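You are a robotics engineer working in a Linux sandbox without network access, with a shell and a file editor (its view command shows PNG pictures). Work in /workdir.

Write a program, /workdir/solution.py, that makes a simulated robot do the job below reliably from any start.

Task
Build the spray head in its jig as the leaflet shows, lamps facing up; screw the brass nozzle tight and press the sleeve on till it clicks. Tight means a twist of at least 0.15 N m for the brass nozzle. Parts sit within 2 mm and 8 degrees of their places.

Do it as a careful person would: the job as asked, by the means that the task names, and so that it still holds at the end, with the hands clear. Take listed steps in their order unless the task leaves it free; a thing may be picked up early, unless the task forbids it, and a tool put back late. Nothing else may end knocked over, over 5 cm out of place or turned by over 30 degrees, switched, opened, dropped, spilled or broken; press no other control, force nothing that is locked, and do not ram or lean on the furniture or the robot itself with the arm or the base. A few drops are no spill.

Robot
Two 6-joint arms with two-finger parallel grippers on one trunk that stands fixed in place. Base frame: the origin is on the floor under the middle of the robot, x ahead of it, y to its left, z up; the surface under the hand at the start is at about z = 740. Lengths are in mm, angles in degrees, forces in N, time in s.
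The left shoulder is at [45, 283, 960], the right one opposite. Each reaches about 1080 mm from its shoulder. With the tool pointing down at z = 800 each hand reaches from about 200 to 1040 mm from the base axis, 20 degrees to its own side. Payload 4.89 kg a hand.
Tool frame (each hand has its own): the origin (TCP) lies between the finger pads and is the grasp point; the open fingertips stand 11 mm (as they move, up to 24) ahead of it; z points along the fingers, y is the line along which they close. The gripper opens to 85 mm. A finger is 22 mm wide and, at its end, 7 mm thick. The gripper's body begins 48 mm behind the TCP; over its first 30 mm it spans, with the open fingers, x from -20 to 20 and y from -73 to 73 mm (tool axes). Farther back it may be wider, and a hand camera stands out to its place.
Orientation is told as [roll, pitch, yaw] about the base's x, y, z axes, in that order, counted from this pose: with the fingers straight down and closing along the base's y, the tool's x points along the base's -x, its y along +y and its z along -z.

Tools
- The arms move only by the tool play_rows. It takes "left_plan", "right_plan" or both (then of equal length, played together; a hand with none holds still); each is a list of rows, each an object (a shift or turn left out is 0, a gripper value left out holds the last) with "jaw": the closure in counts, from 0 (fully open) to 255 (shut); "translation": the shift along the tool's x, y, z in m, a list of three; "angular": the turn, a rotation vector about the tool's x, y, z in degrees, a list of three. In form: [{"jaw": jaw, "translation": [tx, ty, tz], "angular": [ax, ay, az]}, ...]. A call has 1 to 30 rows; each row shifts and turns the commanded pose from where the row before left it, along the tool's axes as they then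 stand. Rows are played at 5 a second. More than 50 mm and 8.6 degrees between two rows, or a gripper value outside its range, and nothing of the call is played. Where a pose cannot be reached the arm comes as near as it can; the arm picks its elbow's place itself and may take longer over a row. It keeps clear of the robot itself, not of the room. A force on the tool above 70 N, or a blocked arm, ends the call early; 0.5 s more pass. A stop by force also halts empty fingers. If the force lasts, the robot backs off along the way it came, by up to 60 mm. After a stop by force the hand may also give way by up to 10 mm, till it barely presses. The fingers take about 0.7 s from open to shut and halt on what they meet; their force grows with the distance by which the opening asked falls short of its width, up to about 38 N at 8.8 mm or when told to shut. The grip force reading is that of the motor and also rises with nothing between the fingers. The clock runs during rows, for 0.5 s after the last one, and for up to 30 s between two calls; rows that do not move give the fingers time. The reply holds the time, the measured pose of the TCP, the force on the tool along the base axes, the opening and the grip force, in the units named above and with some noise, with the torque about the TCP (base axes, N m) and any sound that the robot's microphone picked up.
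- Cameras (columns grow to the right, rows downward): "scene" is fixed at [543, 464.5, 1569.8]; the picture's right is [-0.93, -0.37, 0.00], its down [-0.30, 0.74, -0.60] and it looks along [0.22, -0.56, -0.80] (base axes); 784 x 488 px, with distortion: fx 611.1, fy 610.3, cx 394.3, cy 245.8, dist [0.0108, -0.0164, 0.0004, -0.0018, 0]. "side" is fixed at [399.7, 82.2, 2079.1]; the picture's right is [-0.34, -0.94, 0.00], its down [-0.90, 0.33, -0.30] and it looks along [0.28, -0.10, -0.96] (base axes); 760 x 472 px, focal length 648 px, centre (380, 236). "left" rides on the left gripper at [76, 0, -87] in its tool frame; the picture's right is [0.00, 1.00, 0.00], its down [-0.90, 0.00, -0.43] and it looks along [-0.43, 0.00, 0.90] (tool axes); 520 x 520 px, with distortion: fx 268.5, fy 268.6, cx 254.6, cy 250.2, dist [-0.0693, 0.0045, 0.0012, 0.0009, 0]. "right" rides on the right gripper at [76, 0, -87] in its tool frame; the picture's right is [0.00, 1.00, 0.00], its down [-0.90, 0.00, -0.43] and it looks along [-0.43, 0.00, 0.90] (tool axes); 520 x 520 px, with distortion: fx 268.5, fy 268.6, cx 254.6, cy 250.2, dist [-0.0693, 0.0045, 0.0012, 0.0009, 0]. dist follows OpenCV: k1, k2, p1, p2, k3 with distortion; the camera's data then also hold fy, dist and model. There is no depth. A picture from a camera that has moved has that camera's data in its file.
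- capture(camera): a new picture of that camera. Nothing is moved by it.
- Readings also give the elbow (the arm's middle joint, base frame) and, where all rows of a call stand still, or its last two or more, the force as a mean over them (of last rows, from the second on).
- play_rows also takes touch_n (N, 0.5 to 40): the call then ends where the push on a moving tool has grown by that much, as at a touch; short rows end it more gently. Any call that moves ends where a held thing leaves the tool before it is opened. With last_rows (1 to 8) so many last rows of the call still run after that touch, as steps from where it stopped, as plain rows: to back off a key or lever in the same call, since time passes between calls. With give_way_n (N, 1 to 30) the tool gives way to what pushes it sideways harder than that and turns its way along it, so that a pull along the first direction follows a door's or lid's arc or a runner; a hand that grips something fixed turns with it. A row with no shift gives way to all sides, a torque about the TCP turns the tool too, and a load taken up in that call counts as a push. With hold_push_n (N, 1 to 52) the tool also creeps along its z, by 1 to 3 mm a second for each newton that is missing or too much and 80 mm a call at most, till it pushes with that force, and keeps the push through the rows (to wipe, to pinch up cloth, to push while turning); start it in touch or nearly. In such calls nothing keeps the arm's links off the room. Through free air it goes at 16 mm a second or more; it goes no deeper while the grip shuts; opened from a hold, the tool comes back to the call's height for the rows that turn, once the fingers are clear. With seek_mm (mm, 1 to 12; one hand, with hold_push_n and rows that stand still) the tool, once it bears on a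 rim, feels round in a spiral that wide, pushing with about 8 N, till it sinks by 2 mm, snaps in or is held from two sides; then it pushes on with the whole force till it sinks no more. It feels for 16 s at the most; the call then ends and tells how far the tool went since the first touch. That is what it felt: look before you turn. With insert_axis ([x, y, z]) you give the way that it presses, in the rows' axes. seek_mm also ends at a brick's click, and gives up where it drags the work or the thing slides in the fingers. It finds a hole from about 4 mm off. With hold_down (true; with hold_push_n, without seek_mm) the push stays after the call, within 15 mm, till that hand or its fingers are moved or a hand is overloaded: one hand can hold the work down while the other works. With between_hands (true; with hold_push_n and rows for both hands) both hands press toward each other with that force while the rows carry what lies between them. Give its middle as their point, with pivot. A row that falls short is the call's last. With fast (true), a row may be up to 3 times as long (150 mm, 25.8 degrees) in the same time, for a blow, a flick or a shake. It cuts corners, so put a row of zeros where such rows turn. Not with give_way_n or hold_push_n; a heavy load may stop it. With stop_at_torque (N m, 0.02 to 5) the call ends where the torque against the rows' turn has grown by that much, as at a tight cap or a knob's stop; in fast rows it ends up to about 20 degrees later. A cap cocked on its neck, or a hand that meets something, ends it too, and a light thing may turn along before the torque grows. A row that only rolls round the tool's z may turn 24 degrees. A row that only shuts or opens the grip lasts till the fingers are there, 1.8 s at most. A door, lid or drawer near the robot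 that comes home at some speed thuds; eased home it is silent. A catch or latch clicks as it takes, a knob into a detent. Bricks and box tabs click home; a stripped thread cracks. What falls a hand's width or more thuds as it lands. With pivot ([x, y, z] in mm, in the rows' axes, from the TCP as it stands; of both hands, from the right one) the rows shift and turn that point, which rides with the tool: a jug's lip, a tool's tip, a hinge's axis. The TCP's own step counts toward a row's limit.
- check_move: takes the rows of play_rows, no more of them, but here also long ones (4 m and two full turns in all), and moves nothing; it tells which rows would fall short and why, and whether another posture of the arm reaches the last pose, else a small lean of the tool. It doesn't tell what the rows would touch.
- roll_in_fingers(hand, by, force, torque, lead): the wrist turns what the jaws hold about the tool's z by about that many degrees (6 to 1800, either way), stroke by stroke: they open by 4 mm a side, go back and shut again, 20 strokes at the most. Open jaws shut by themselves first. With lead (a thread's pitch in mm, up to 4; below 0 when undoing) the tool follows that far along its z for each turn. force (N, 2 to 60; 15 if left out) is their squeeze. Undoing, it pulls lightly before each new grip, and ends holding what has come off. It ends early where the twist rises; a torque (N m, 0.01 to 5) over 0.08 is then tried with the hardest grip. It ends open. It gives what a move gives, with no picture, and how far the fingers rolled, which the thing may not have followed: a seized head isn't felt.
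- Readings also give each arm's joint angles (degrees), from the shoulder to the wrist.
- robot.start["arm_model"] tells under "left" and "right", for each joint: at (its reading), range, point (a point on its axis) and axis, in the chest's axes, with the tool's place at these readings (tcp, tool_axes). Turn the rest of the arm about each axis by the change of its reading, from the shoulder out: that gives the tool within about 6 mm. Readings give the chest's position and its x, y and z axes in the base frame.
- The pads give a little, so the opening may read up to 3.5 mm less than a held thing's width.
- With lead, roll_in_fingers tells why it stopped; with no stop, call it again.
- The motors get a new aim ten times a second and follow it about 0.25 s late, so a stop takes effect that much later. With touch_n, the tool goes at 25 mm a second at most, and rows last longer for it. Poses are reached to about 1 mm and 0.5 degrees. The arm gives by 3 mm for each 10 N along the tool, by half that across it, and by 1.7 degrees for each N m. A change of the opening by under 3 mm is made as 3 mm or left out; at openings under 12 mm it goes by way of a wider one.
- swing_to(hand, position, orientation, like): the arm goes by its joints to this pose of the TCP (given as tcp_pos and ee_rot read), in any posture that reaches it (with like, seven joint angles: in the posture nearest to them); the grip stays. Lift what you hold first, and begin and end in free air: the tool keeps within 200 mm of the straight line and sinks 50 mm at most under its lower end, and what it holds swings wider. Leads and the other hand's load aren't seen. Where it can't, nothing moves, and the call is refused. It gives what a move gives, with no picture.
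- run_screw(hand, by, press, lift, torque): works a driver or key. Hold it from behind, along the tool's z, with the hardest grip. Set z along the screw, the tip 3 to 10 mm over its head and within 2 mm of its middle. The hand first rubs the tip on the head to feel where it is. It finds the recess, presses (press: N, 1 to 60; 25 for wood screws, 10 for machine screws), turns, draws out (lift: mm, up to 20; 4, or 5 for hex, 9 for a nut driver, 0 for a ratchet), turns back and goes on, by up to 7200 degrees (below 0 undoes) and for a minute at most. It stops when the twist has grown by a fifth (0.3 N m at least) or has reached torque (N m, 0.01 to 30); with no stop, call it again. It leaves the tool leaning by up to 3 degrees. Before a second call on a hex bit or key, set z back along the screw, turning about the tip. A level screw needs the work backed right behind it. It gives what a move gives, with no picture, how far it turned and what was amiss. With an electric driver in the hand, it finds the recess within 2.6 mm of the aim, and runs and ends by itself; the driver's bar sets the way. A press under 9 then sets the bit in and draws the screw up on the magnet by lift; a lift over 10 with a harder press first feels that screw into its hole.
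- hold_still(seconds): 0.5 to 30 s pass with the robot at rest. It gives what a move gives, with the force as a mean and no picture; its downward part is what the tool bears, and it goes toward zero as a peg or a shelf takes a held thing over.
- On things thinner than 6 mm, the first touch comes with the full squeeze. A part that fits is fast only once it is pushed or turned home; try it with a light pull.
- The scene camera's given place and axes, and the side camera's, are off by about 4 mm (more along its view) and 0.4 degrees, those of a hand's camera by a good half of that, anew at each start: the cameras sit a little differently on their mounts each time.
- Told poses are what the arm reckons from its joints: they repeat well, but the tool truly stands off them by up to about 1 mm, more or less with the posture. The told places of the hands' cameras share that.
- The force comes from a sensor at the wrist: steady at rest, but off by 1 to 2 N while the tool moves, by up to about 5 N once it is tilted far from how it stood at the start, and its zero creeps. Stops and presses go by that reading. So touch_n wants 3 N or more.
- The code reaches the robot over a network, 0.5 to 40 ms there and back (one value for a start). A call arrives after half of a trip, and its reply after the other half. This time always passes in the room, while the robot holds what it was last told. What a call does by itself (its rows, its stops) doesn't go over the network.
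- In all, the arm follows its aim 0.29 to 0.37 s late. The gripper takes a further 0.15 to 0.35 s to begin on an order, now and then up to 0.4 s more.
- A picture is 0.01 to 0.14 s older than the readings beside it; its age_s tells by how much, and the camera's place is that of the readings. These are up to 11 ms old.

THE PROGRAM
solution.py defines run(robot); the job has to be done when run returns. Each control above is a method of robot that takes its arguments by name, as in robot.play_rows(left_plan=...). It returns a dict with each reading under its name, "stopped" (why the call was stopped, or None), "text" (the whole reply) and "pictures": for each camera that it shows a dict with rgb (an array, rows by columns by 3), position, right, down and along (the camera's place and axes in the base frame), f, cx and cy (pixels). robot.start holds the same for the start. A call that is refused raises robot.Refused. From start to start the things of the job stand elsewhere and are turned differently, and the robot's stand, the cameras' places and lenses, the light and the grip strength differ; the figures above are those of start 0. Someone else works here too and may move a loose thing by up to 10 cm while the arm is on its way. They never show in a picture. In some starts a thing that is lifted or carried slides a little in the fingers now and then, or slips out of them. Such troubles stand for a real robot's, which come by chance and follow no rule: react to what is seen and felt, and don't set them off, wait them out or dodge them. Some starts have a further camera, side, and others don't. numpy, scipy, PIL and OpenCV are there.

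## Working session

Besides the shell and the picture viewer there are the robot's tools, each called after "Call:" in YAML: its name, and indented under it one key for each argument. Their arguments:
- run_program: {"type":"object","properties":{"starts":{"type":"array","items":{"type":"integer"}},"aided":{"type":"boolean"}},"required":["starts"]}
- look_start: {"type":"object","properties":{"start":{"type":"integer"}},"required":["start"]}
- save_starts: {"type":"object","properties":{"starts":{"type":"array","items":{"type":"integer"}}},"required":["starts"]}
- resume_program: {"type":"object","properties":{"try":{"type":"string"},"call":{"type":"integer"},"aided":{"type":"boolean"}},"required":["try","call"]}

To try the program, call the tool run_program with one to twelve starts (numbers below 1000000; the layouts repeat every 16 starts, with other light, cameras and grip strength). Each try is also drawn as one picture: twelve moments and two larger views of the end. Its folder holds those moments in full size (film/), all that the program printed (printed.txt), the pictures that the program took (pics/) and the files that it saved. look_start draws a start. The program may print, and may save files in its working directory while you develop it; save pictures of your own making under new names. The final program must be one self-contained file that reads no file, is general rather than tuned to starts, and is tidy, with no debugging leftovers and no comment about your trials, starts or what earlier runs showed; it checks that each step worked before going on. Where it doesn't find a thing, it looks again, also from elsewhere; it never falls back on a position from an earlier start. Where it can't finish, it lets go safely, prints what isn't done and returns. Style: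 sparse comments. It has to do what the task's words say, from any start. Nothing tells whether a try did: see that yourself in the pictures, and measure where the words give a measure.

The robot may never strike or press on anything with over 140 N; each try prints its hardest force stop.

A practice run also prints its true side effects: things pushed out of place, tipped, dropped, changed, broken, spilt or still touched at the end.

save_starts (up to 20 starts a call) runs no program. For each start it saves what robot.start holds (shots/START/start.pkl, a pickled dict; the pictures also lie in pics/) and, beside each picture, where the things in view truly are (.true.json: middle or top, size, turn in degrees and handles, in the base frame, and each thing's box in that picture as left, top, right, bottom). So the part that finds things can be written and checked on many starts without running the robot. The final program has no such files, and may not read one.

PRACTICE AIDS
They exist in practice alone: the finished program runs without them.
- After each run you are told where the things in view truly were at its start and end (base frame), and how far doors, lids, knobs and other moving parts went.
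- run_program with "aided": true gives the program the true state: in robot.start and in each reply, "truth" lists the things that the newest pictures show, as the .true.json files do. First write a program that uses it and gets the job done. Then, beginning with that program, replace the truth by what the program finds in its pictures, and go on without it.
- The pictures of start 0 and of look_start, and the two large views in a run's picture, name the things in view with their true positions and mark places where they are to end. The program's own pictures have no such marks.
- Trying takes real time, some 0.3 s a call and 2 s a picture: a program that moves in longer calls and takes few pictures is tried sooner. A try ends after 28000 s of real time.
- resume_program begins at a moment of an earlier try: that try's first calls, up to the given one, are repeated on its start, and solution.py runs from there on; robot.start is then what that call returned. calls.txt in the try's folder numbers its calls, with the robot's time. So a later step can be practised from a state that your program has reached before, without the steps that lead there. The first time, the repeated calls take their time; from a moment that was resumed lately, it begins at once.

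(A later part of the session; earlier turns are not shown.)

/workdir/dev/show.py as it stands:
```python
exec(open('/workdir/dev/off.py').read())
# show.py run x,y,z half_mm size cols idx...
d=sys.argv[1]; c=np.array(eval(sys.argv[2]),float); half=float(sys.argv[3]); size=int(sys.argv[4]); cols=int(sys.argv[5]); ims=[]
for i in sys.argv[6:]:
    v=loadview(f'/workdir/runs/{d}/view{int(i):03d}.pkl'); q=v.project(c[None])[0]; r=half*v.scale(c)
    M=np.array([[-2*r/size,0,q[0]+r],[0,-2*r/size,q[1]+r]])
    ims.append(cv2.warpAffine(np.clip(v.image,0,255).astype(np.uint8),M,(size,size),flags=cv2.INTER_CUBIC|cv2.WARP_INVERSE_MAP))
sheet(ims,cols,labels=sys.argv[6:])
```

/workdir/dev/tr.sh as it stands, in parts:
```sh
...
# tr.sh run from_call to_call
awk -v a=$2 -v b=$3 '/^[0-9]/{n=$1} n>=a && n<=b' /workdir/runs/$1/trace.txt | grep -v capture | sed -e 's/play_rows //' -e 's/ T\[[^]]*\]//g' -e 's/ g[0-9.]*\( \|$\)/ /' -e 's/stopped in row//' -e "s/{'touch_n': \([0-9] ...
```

Call:
run_program:
  starts: [32,35,39,46]
  aided: true

```text
start 32: the program ran to its end; ended at 3031 s after 575 calls; force stops 0; side effects: none; picture: runs/016_start32/film.png
truly, at the start (base frame, mm): head body middle [729.0, -52.0, 768.0], turned 79.0 degrees; lamp ring middle [761.0, 179.0, 760.0], turned -99.0 degrees; lens ring middle [844.0, 245.0, 756.0], turned -99.0 degrees; strainer middle [778.0, 76.0, 752.0], turned 70.0 degrees; swirl core middle [810.0, -115.0, 746.0], turned 82.0 degrees; brass nozzle middle [698.0, 75.0, 751.0], turned 128.0 degrees; head sleeve middle [630.0, -372.0, 759.0], turned -121.0 degrees; kitting board middle [802.0, 211.0, 752.0], turned -99.0 degrees; kitting board middle [708.0, -173.0, 747.0], turned -87.0 degrees
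truly, at the end (base frame, mm): head body middle [833.0, 25.0, 777.0], turned -34.0 degrees; lamp ring middle [761.0, 179.0, 760.0], turned -99.0 degrees; lens ring middle [844.0, 245.0, 756.0], turned -99.0 degrees; strainer middle [778.0, 76.0, 752.0], turned 70.0 degrees; swirl core middle [810.0, -115.0, 746.0], turned 82.0 degrees; brass nozzle middle [698.0, 75.0, 751.0], turned 128.0 degrees; head sleeve middle [630.0, -372.0, 759.0], turned -121.0 degrees; kitting board middle [708.0, -173.0, 747.0], turned -87.0 degrees; kitting board middle [802.0, 211.0, 752.0], turned -99.0 degrees
Setback: a part slipped out of the fingers.
Setback: the head body is nowhere to be seen.
Setback: the head body is nowhere to be seen.
Setback: the head body is nowhere to be seen.
Setback: the head body is nowhere to be seen.
Setback: the head body is nowhere to be seen.
Setback: the head body is nowhere to be seen.
Setback: the head body is nowhere to be seen.
Not done: fit the head body; fit the lamp ring; fit the lens ring; fit the strainer; fit the swirl core; fit the brass nozzle; screw the brass nozzle tight; fit the head sleeve; press the head sleeve on.

start 35: the program ran to its end; ended at 839 s after 386 calls; force stops 0; side effects: none; picture: runs/016_start35/film.png
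truly, at the start (base frame, mm): head body middle [839.0, 128.0, 768.0], turned 63.0 degrees; lamp ring middle [681.0, 158.0, 760.0], turned -85.0 degrees; lens ring middle [747.0, 242.0, 756.0], turned -85.0 degrees; strainer middle [676.0, 42.0, 752.0], turned 111.0 degrees; swirl core middle [870.0, 6.0, 749.0], turned -90.0 degrees; brass nozzle middle [797.0, -304.0, 751.0], turned -53.0 degrees; head sleeve middle [626.0, -86.0, 763.0], turned 132.0 degrees; kitting board middle [702.0, -149.0, 747.0], turned -103.0 degrees; kitting board middle [714.0, 199.0, 752.0], turned -85.0 degrees
truly, at the end (base frame, mm): head body middle [783.0, -5.0, 780.0], turned 90.0 degrees; lamp ring middle [783.0, -5.0, 786.0], turned -91.0 degrees; lens ring middle [783.0, -5.0, 792.0], turned -69.0 degrees; strainer middle [783.0, -5.0, 805.0], turned -106.0 degrees; swirl core middle [604.0, -191.0, 746.0], turned 94.0 degrees; brass nozzle middle [797.0, -304.0, 751.0], turned -53.0 degrees; head sleeve middle [536.0, -168.0, 758.0], turned -139.0 degrees; kitting board middle [714.0, 199.0, 752.0], turned -85.0 degrees; kitting board middle [701.0, -149.0, 747.0], turned -103.0 degrees
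Setback: a part slipped out of the fingers.
Setback: a part slipped out of the fingers.
Setback: a part slipped out of the fingers.
Setback: a part slipped out of the fingers.
Setback: the strainer is no longer where it was.
Setback: the fingers did not get hold of the strainer.
Setback: a part slipped out of the fingers.
Setback: a part slipped out of the fingers.
Setback: the right arm did not get to its place.
Setback: the right arm did not get to its place.
Setback: the right arm did not get to its place.
Setback: the right arm did not get to its place.
Setback: the right arm did not get to its place.
Setback: the right arm did not get to its place.
Setback: the right arm did not get to its place.
Setback: the right arm did not get to its place.
Setback: the right arm did not get to its place.
Setback: the right arm did not get to its place.
Not done: fit the swirl core; fit the brass nozzle; screw the brass nozzle tight; fit the head sleeve; press the head sleeve on.

start 39: the program ran to its end; ended at 787 s after 351 calls; force stops 0; side effects: none; picture: runs/016_start39/film.png
truly, at the start (base frame, mm): head body middle [698.0, 435.0, 768.0], turned -137.0 degrees; lamp ring middle [611.0, 195.0, 760.0], turned -77.0 degrees; lens ring middle [664.0, 287.0, 756.0], turned -77.0 degrees; strainer middle [601.0, -43.0, 752.0], turned -26.0 degrees; swirl core middle [823.0, 293.0, 749.0], turned 133.0 degrees; brass nozzle middle [627.0, 96.0, 751.0], turned 86.0 degrees; head sleeve middle [611.0, -180.0, 759.0], turned 50.0 degrees; kitting board middle [733.0, -80.0, 747.0], turned -90.0 degrees; kitting board middle [638.0, 240.0, 752.0], turned -77.0 degrees
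truly, at the end (base frame, mm): head body middle [733.0, 95.0, 780.0], turned 90.0 degrees; lamp ring middle [733.0, 94.0, 786.0], turned -138.0 degrees; lens ring middle [733.0, 94.0, 792.0], turned 112.0 degrees; strainer middle [733.0, 94.0, 805.0], turned 36.0 degrees; swirl core middle [733.0, 94.0, 821.0], turned -2.0 degrees; brass nozzle middle [733.0, 95.0, 818.0], turned 13.0 degrees; head sleeve middle [733.0, 95.0, 800.0], turned -148.0 degrees; kitting board middle [638.0, 240.0, 752.0], turned -77.0 degrees
Setback: a part slipped out of the fingers.
Setback: a part slipped out of the fingers.
Setback: a part slipped out of the fingers.
Setback: a part slipped out of the fingers.
Setback: a part slipped out of the fingers.
Setback: a part slipped out of the fingers.
Setback: a part slipped out of the fingers.
The spray head is built.

start 46: the program ran to its end; ended at 1639 s after 615 calls; force stops 0; side effects: none; picture: runs/016_start46/film.png
truly, at the start (base frame, mm): head body middle [811.0, 161.0, 768.0], turned 21.0 degrees; lamp ring middle [648.0, 66.0, 760.0], turned -89.0 degrees; lens ring middle [719.0, 145.0, 756.0], turned -89.0 degrees; strainer middle [684.0, 5.0, 752.0], turned -164.0 degrees; swirl core middle [697.0, -379.0, 749.0], turned 11.0 degrees; brass nozzle middle [887.0, -119.0, 751.0], turned -98.0 degrees; head sleeve middle [597.0, -147.0, 759.0], turned -161.0 degrees; kitting board middle [684.0, 104.0, 752.0], turned -89.0 degrees; kitting board middle [783.0, -230.0, 747.0], turned -90.0 degrees
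truly, at the end (base frame, mm): head body middle [783.0, -55.0, 780.0], turned 90.0 degrees; lamp ring middle [491.0, 138.0, 756.0], turned -14.0 degrees; lens ring middle [719.0, 145.0, 756.0], turned -89.0 degrees; strainer middle [684.0, 5.0, 752.0], turned -164.0 degrees; swirl core middle [697.0, -379.0, 749.0], turned 11.0 degrees; brass nozzle middle [887.0, -119.0, 751.0], turned -98.0 degrees; head sleeve middle [597.0, -147.0, 759.0], turned -161.0 degrees; kitting board middle [783.0, -230.0, 747.0], turned -90.0 degrees; kitting board middle [684.0, 105.0, 752.0], turned -89.0 degrees
Setback: a part slipped out of the fingers.
Setback: a part slipped out of the fingers.
Setback: a part slipped out of the fingers.
Setback: the fingers did not get hold of the lamp ring.
Setback: the lamp ring is nowhere to be seen.
Setback: the lamp ring is nowhere to be seen.
Setback: the lamp ring is nowhere to be seen.
Setback: the lamp ring is nowhere to be seen.
Setback: the lamp ring is nowhere to be seen.
Setback: the lamp ring is nowhere to be seen.
Not done: fit the lamp ring; fit the lens ring; fit the strainer; fit the swirl core; fit the brass nozzle; screw the brass nozzle tight; fit the head sleeve; press the head sleeve on.
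```

```bash
cd /workdir && python3 dev/sum.py 016 | sed -e 's/!! a part slipped out of the fingers/DROP/g' -e 's/<thud>//g' -e 's/S:[^ ]* //g' | cut -c1-900; echo; grep "#" runs/016_start32/trace.txt | grep -v "sight\|lamps\|lowered" | awk '/INJECTED DROP/{p=1} p' | grep -v "search \(lamp\|lens\|str\|swi\|bra\|head sl\)" | sed -e 's/  */ /g' | cut -c1-170 | head -16
```

```text
016_start32 |g1 DROP body .06/.18 z0.1 body .1/.32 z2.8 !! the head body is nowhere to be seen body .06/.17 z2.4 body .1/.34 z3.1 !! the head body is nowhere to be seen body .06/.15 z2.8 body .11/.33 z11.0 !! the head body is nowhere to be seen body .05/.17 z0.3 body .11/.29 z11.4 !! the head body is nowhere to be seen body .05/.14 z1.0 body .1/.3 z3.0 !! the head body is nowhere to be seen body .06/.15 z2.5 body .1/.3 z4.7 !! the head body is nowhere to be seen body .07/.15 z2.3 body .1/.32 z2.1 !! the head body is nowhere to be seen
016_start35 |g2 DROP body .2/.47 z-0.5 body .46/.93 z5.5 |g1 body .49/.97 z-0.2 |g4 DROP lamp .04/.17 z38.9 lamp .08/.24 z36.0 |g11 lamp .43/.82 z31.8 |g3 DROP lens .03/.2 z33.0 lens .04/.27 z38.6 |g3 lens .51/1.0 z35.8 |g8 DROP strainer .02/.09 z39.7 strainer .02/.12 z43.9 |g36 !! the strainer is no longer where it was strainer .02/.08 z39.5 strainer .02/.14 z44.8 |g22 !! the fingers did not get hold of the strainer strainer .02/.08 z39.4 strainer .06/.27 z43.4 |g38 STOP[235:stopped in row 4 (left hand): the held thing left the tool EXTRA {'stopped in row 4 (left ] DROP |g6 strainer .6/.98 z41.0 |g6  DROP core .02/.13 z58.5 core .02/.15 z62.9 |g31 SETDOWN !! the right arm did not get to its place SETDOWN !! the right arm did not get to its place SETDOWN !! the right arm did not get to its place SETDOWN !! the right arm did not get to its place SETDOWN !! the right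 arm did not get to its
016_start39 |g2 DROP body .03/.1 z-0.2 body .06/.2 z4.2 |g43 SETDOWN |g12 body .46/.93 z-0.4 |g5 DROP lamp .03/.09 z38.9 lamp .07/.21 z38.3 |gNone SETDOWN |g5 lamp .38/.69 z30.6 |g3 DROP lens .03/.22 z33.1 lens .03/.19 z38.5 |g3 lens .49/.96 z35.8 |g3 DROP strainer .07/.23 z40.9 strainer .3/.74 z45.2 |g5 strainer .42/.97 z40.8 |g3 DROP core .02/.02 z58.7 core .02/.18 z62.5 |gNone SETDOWN |g5 core .49/1.0 z59.8 |g18 DROP nozzle .27/.73 z49.2 roll1050 roll187T nozzle .34/.85 z44.7 |g1 DROP sleeve .48/.9 z23.3 <snap> STOP[348:stopped in row 2 (left hand): the held thing left the tool EXTRA {'stopped in row 2 (left ]
016_start46 |g2 DROP body .05/.12 z1.8 body .08/.24 z4.2 |g16  STOP[69:stopped in row 5 (left hand): the held thing left the tool EXTRA {'heard': 'thud', 'stoppe] DROP |g48 SETDOWN |g12 body .47/.93 z-0.4 |g5 DROP lamp .06/.18 z39.9 lamp .08/.19 z48.9 |gNone SETDOWN |gNone !! the fingers did not get hold of the lamp ring !! the lamp ring is nowhere to be seen !! the lamp ring is nowhere to be seen !! the lamp ring is nowhere to be seen !! the lamp ring is nowhere to be seen !! the lamp ring is nowhere to be seen !! the lamp ring is nowhere to be seen

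 # INJECTED DROP head body [ 0.32 2.98 27. ]
 # TROUBLE a part slipped out of the fingers
 # on work head body 0.06 0.18 243 [1.33 2.33 0.11] [ 0. -0.04] [742.0, 813.0] 137 -34.0
 # on work head body 0.1 0.32 272 [6.06 5.39 2.76] [-0.04 0.34] [742.0, 813.0] 137 -34.0
 # inspect head body right 0.16 0.41 at [843. 11. 783.] ax [ 0.31 -0.92 -0.24] err [ 10.2 -14.5 5.6] 19.68
 # search head body [(0.26, 0.58), (0.28, 0.66)] at [845. 22. 782.] ax [ 0.87 0.34 -0.37] err [12.4 -2.7 5. ]
 # inspect head body left 0.19 0.56 at [839. 20. 775.] ax [ 0.29 -0.1 -0.95] err [ 5.8 -5. -2.2] -18.1
 # search head body [] []
 # search head body [(0.23, 0.59), (0.27, 0.74), (0.28, 0.74), (0.21, 0.6), (0.24, 0.64), (0.25, 0.57)] at [798. -28. 758.] ax [-0.08 0.92 0.38] err [-35.2 -53.3 -19.3]
 # search head body [(0.24, 0.67), (0.33, 0.77), (0.32, 0.73), (0.3, 0.67), (0.22, 0.59)] at [836. 18. 778.] ax [ 0.24 -0.27 -0.93] err [ 3. -6.5 1.3]
 # inspect head body left 0.21 0.52 at [844. 17. 781.] ax [ 0.8 -0.33 -0.49] err [11. -8.3 3.6] -18.53
 # search head body [] []
 # search head body [(0.24, 0.61), (0.3, 0.74), (0.28, 0.74), (0.27, 0.64), (0.27, 0.66)] at [798. -28. 758.] ax [-0.08 0.91 0.4 ] err [-34.9 -53.2 -18.9]
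 # inspect head body right 0.14 0.41 at [790. -37. 764.] ax [-0.19 0.98 -0.1 ] err [-43.4 -62.3 -13.1] 18.74
 # search head body [(0.29, 0.7), (0.33, 0.62), (0.34, 0.64), (0.3, 0.61), (0.19, 0.61)] at [844. 25. 777.] ax [ 0.76 0.39 -0.52] err [10.7 0.2 0.5]
 # search head body [(0.21, 0.58), (0.33, 0.79), (0.32, 0.85), (0.24, 0.75), (0.2, 0.62), (0.25, 0.61)] at [796. 21. 760.] ax [-0.23 -0.94 0.24] err [-37.1 -3.9 -16.7]
```

```bash
cd /workdir && awk '/INJECTED DROP swirl/{p=1} p' runs/016_start35/trace.txt | grep -v "capture\|sight\|lamps" | sed -e 's/play_rows //' -e 's/ T\[[^]]*\]//g' -e 's/  */ /g' -e 's/, /,/g' | cut -c1-230 | awk '/move grip|set down|TROUBLE|STOP|# grip|inspect|pregrasp/' | head -24; echo; grep "#" runs/016_start46/trace.txt | grep -v "sight\|lowered" | awk '/INJECTED DROP lamp/{p=1} p' | grep -v "search \(lens\|str\|swi\|bra\|head sl\)" | sed -e 's/  */ /g' | cut -c1-170 | head -44
```

```text
 # TROUBLE a part slipped out of the fingers
 # inspect swirl core right 0.0 0.0 at [775. -20. 749.] ax [0. 0. 1.] err [-16.4 57.8 3. ] 20.32
 # inspect swirl core right 0.49 0.91 at [791. -78. 748.] ax [-0.98 -0.18 0.04] err [0.2 0.1 1.9] 15.59
 # grip 31.05
 # move grip 19.5
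 # pregrasp right 19.5 35 0.49 0.98 [-0.23 0.29 0. ] at [791. -78. 748.] ax [-0.98 -0.18 0.04] err [-0.1 0.4 1.9]
 # gripped 11.2 43.8 0.32
 # set down swirl core 165.16 -14.84 [ 530. -150. 740.]
355 t788.0 {'touch_n': 8} r n7 [530.5,-149.4,808.0] [-0.3,-14.8,105.4] F[1.1,0.2,0.4] o11.2 g43.5 STOP stopped in row 6 (right hand): touch EXTRA {'stopped in row 6 (right hand)': "the force on the tool changed by as much as was a
 # TROUBLE the right arm did not get to its place
 # set down swirl core 165.16 -14.84 [ 530. -150. 740.]
358 t792.6 {'touch_n': 8} r n7 [530.5,-149.6,808.3] [0.2,-14.9,105.7] F[1.3,0.2,-0.4] o11.2 g44.2 STOP stopped in row 6 (right hand): touch EXTRA {'stopped in row 6 (right hand)': "the force on the tool changed by as much as was a
 # TROUBLE the right arm did not get to its place
 # set down swirl core 165.16 -14.84 [ 530. -150. 740.]
361 t797.2 {'touch_n': 8} r n7 [530.2,-150.1,808.6] [-0.3,-14.8,105.4] F[0.8,-0.2,1.0] o11.2 g43.3 STOP stopped in row 5 (right hand): touch EXTRA {'stopped in row 5 (right hand)': "the force on the tool changed by as much as was 
 # TROUBLE the right arm did not get to its place
 # set down swirl core 165.16 -14.84 [ 530. -150. 740.]
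364 t801.9 {'touch_n': 8} r n8 [530.7,-149.5,808.1] [0.1,-14.9,105.7] F[0.6,0.5,-0.4] o11.2 g43.9 STOP stopped in row 6 (right hand): touch EXTRA {'stopped in row 6 (right hand)': "the force on the tool changed by as much as was a
 # TROUBLE the right arm did not get to its place
 # set down swirl core 165.16 -14.84 [ 530. -150. 740.]
367 t806.6 {'touch_n': 8} r n7 [530.8,-149.8,807.9] [-0.2,-14.9,105.4] F[0.7,0.1,-0.9] o11.2 g43.9 STOP stopped in row 6 (right hand): touch EXTRA {'stopped in row 6 (right hand)': "the force on the tool changed by as much as was 
 # TROUBLE the right arm did not get to its place
 # set down swirl core 165.16 -14.84 [ 530. -150. 740.]
370 t811.4 {'touch_n': 8} r n8 [530.4,-149.6,808.7] [-0.2,-14.9,105.4] F[0.8,0.1,0.2] o11.2 g44.1 STOP stopped in row 6 (right hand): touch EXTRA {'stopped in row 6 (right hand)': "the force on the tool changed by as much as was a

 # INJECTED DROP lamp ring [-0.77 2.27 73. ]
 # TROUBLE a part slipped out of the fingers
 # lamps 0.04
 # on work lamp ring 0.06 0.18 123 [ 0.61 2.24 39.91] [-0. 0.01] [736.0, 764.0] 146 -125.0
 # lamps 0.02
 # on work lamp ring 0.08 0.19 145 [-4.05 -1.02 48.86] [0.07 0.26] [736.0, 764.0] 146 -125.0
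 # lamps 0.03
 # inspect lamp ring right 0.0 0.0 at [768. -65. 740.] ax [ 0. -0. -1.] err [ 41.4 -34.9 -10.1] 17.47
 # search lamp ring [(0.62, 0.97)] at [724. -31. 754.] ax [-0.55 -0. 0.84] err [-2.8 -0.6 3.6]
 # lamps 0.0
 # inspect lamp ring right 0.59 0.96 at [726. -30. 751.] ax [ 0.54 -0.01 -0.84] err [-1.5 -0.2 0.9] 20.36
 # grip None
 # move grip 22.96
 # pregrasp left 22.96 45 0.56 0.99 [-0.05 0.01 0. ] at [725. -30. 751.] ax [ 0.54 -0.01 -0.84] err [-1.5 -0.2 0.9]
 # gripped 31.6 41.0 -0.06
 # set down lamp ring -27.87 -41.87 [508. 130. 740.]
 # lamps 0.04
 # inspect lamp ring left 0.19 0.41 at [492. 137. 755.] ax [ 0.1 -0.9 -0.42] err [ 1.4 -0.8 -1.2] -18.31
 # search lamp ring [(0.24, 1.0)] at [817. -51. 749.] ax [-0.4 -0.03 0.91] err [ 325.8 -189.5 -7.3]
 # lamps 0.01
 # inspect lamp ring right 0.0 0.0 at [806. -43. 747.] ax [ 0. 0.42 -0.91] err [ 315.1 -180.7 -8.9] 16.81
 # search lamp ring [(0.31, 0.93)] at [797. -68. 752.] ax [-0.11 0.31 0.94] err [ 306.2 -206.2 -3.5]
 # lamps 0.03
 # inspect lamp ring right 0.01 0.0 at [786. -79. 749.] ax [-0.41 -0.02 -0.91] err [ 294.7 -217. -7.2] 16.07
 # search lamp ring [(0.41, 1.0), (0.22, 0.75), (0.26, 0.86), (0.19, 0.5), (0.32, 1.0), (0.36, 1.0)] at [779. -68. 751.] ax [-0.09 0.47 0.88] err [ 287.8 -206.2 -5.4]
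 # search lamp ring [(0.32, 0.83), (0.55, 1.0)] at [796. -66. 755.] ax [-0.17 0.13 0.98] err [ 304.9 -204.5 -0.6]
 # lamps 0.02
 # inspect lamp ring right 0.28 1.0 at [803. -68. 747.] ax [ 0. -0.42 -0.91] err [ 311.5 -205.6 -9.1] 16.22
 # search lamp ring [(0.38, 1.0), (0.27, 0.9), (0.18, 0.43), (0.38, 1.0)] at [770. -35. 748.] ax [ 0.44 -0.11 0.89] err [ 279.4 -172.9 -8.4]
 # lamps 0.02
 # inspect lamp ring right 0.22 0.61 at [782. -43. 771.] ax [ 0.22 -0.47 -0.86] err [ 290.7 -181.2 14.7] 18.92
 # grip None
 # move grip 28.1
 # pregrasp right 28.1 35 0.18 0.64 [-1.75 0.98 0. ] at [780. -42. 771.] ax [ 0.22 -0.47 -0.86] err [ 289. -180.2 14.7]
 # gripped 36.4 41.0 -1.66
 # TROUBLE the fingers did not get hold of the lamp ring
 # search lamp ring [(0.26, 0.59), (0.43, 0.81), (0.37, 1.0)] at [793. -41. 753.] ax [ 0.09 -0.33 0.94] err [ 302.4 -179. -3.3]
 # lamps 0.02
 # inspect lamp ring right 0.11 0.23 at [792. -41. 767.] ax [-0.31 0.24 -0.92] err [ 300.7 -179. 11.4] 17.99
 # search lamp ring [(0.19, 0.59), (0.17, 0.49), (0.24, 0.7), (0.41, 1.0)] at [799. -68. 754.] ax [-0.1 0.32 0.94] err [ 307.5 -206.1 -1.8]
 # lamps 0.02
 # inspect lamp ring right 0.26 1.0 at [796. -67. 752.] ax [ 0.12 -0.22 -0.97] err [ 304.5 -205.2 -3.9] 16.05
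 # search lamp ring [(0.32, 0.81), (0.2, 0.62), (0.2, 0.45), (0.16, 0.52), (0.12, 0.57), (0.35, 1.0)] at [801. -67. 754.] ax [-0.21 0.2 0.96] err [ 310.4 -204.8 -2.4]
 # lamps 0.03
```

```bash
cd /workdir && A=$(awk '/INJECTED DROP/{p=1} p' runs/016_start32/trace.txt | grep -o "view[0-9]*" | head -8 | sed 's/view//' | tr '\n' ' '); echo $A; python3 dev/show.py 016_start32 "(833,20,775)" 60 300 4 $A; cp /tmp/b.png /tmp/b1.png; B=$(awk '/set down lamp/{p=1} p' runs/016_start46/trace.txt | grep -o "view[0-9]*" | head -2 | sed 's/view//' | tr '\n' ' '); echo $B; python3 dev/show.py 016_start46 "(491,138,756)" 40 300 4 $B; python3 -c "
import cv2,numpy as np
a=cv2.imread('/tmp/b1.png');b=cv2.imread('/tmp/b.png');cv2.imwrite('/tmp/b.png',np.vstack([a,b]))"; awk '/set down lamp/{p=1} p' runs/016_start46/trace.txt | head -8 | sed -e 's/ T\[[^]]*\]//g' | cut -c1-190; python3 -c "
import pickle;print(pickle.load(open('runs/016_start46/view%03d.pkl'%int('$B'.split()[0]),'rb'))['truth']['lamp ring'])"
```

```text
007 008 009 010 011 012 013 014
052 053
   # set down lamp ring -27.87 -41.87 [508. 130. 740.]
154 t383.8 play_rows  l n18 [500.8, 109.6, 821.0] [-0.3, -41.9, 71.8] F[0.8, -0.8, 0.5] o30.8 g41.1
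155 t385.9 play_rows {'touch_n': 8} l n7 [500.7, 110.6, 790.6] [-0.3, -41.8, 71.8] F[0.1, -1.0, 0.7] o30.8 g41.3
156 t388.5 play_rows {'touch_n': 4} l n10 [501.0, 110.5, 768.1] [0.3, -41.9, 71.4] F[1.1, -0.7, 0.9] o30.8 g41.1 STOP stopped in row 10 (left hand): touch EXTRA {'stopped in row 10 (left han
157 t390.0 play_rows  l n2 [501.0, 110.5, 768.1] [0.3, -41.9, 71.4] F[0.5, -0.9, 0.4] o43.5 g0.1
158 t391.6 play_rows  l n5 [489.6, 75.3, 808.8] [0.3, -41.9, 71.4] F[0.4, -0.9, -0.2] o43.5 g0.0
159 t392.7 play_rows  l n2 [489.7, 75.8, 823.2] [0.3, -41.9, 71.4] F[0.5, -1.0, 0.2] o43.5 g0.0
160 t397.8 play_rows  l n19 [469.9, 80.4, 854.8] [-0.2, -20.2, -18.0] F[1.4, 0.8, -0.2] o85.2 g0.1
{'name': 'lamp ring', 'centre': [491.0, 138.0, 756.0], 'size': [32.0, 32.0, 4.0], 'yaw': -14.0, 'tilt': 90, 'foot_top_z': [736.0, 776.0]}
```

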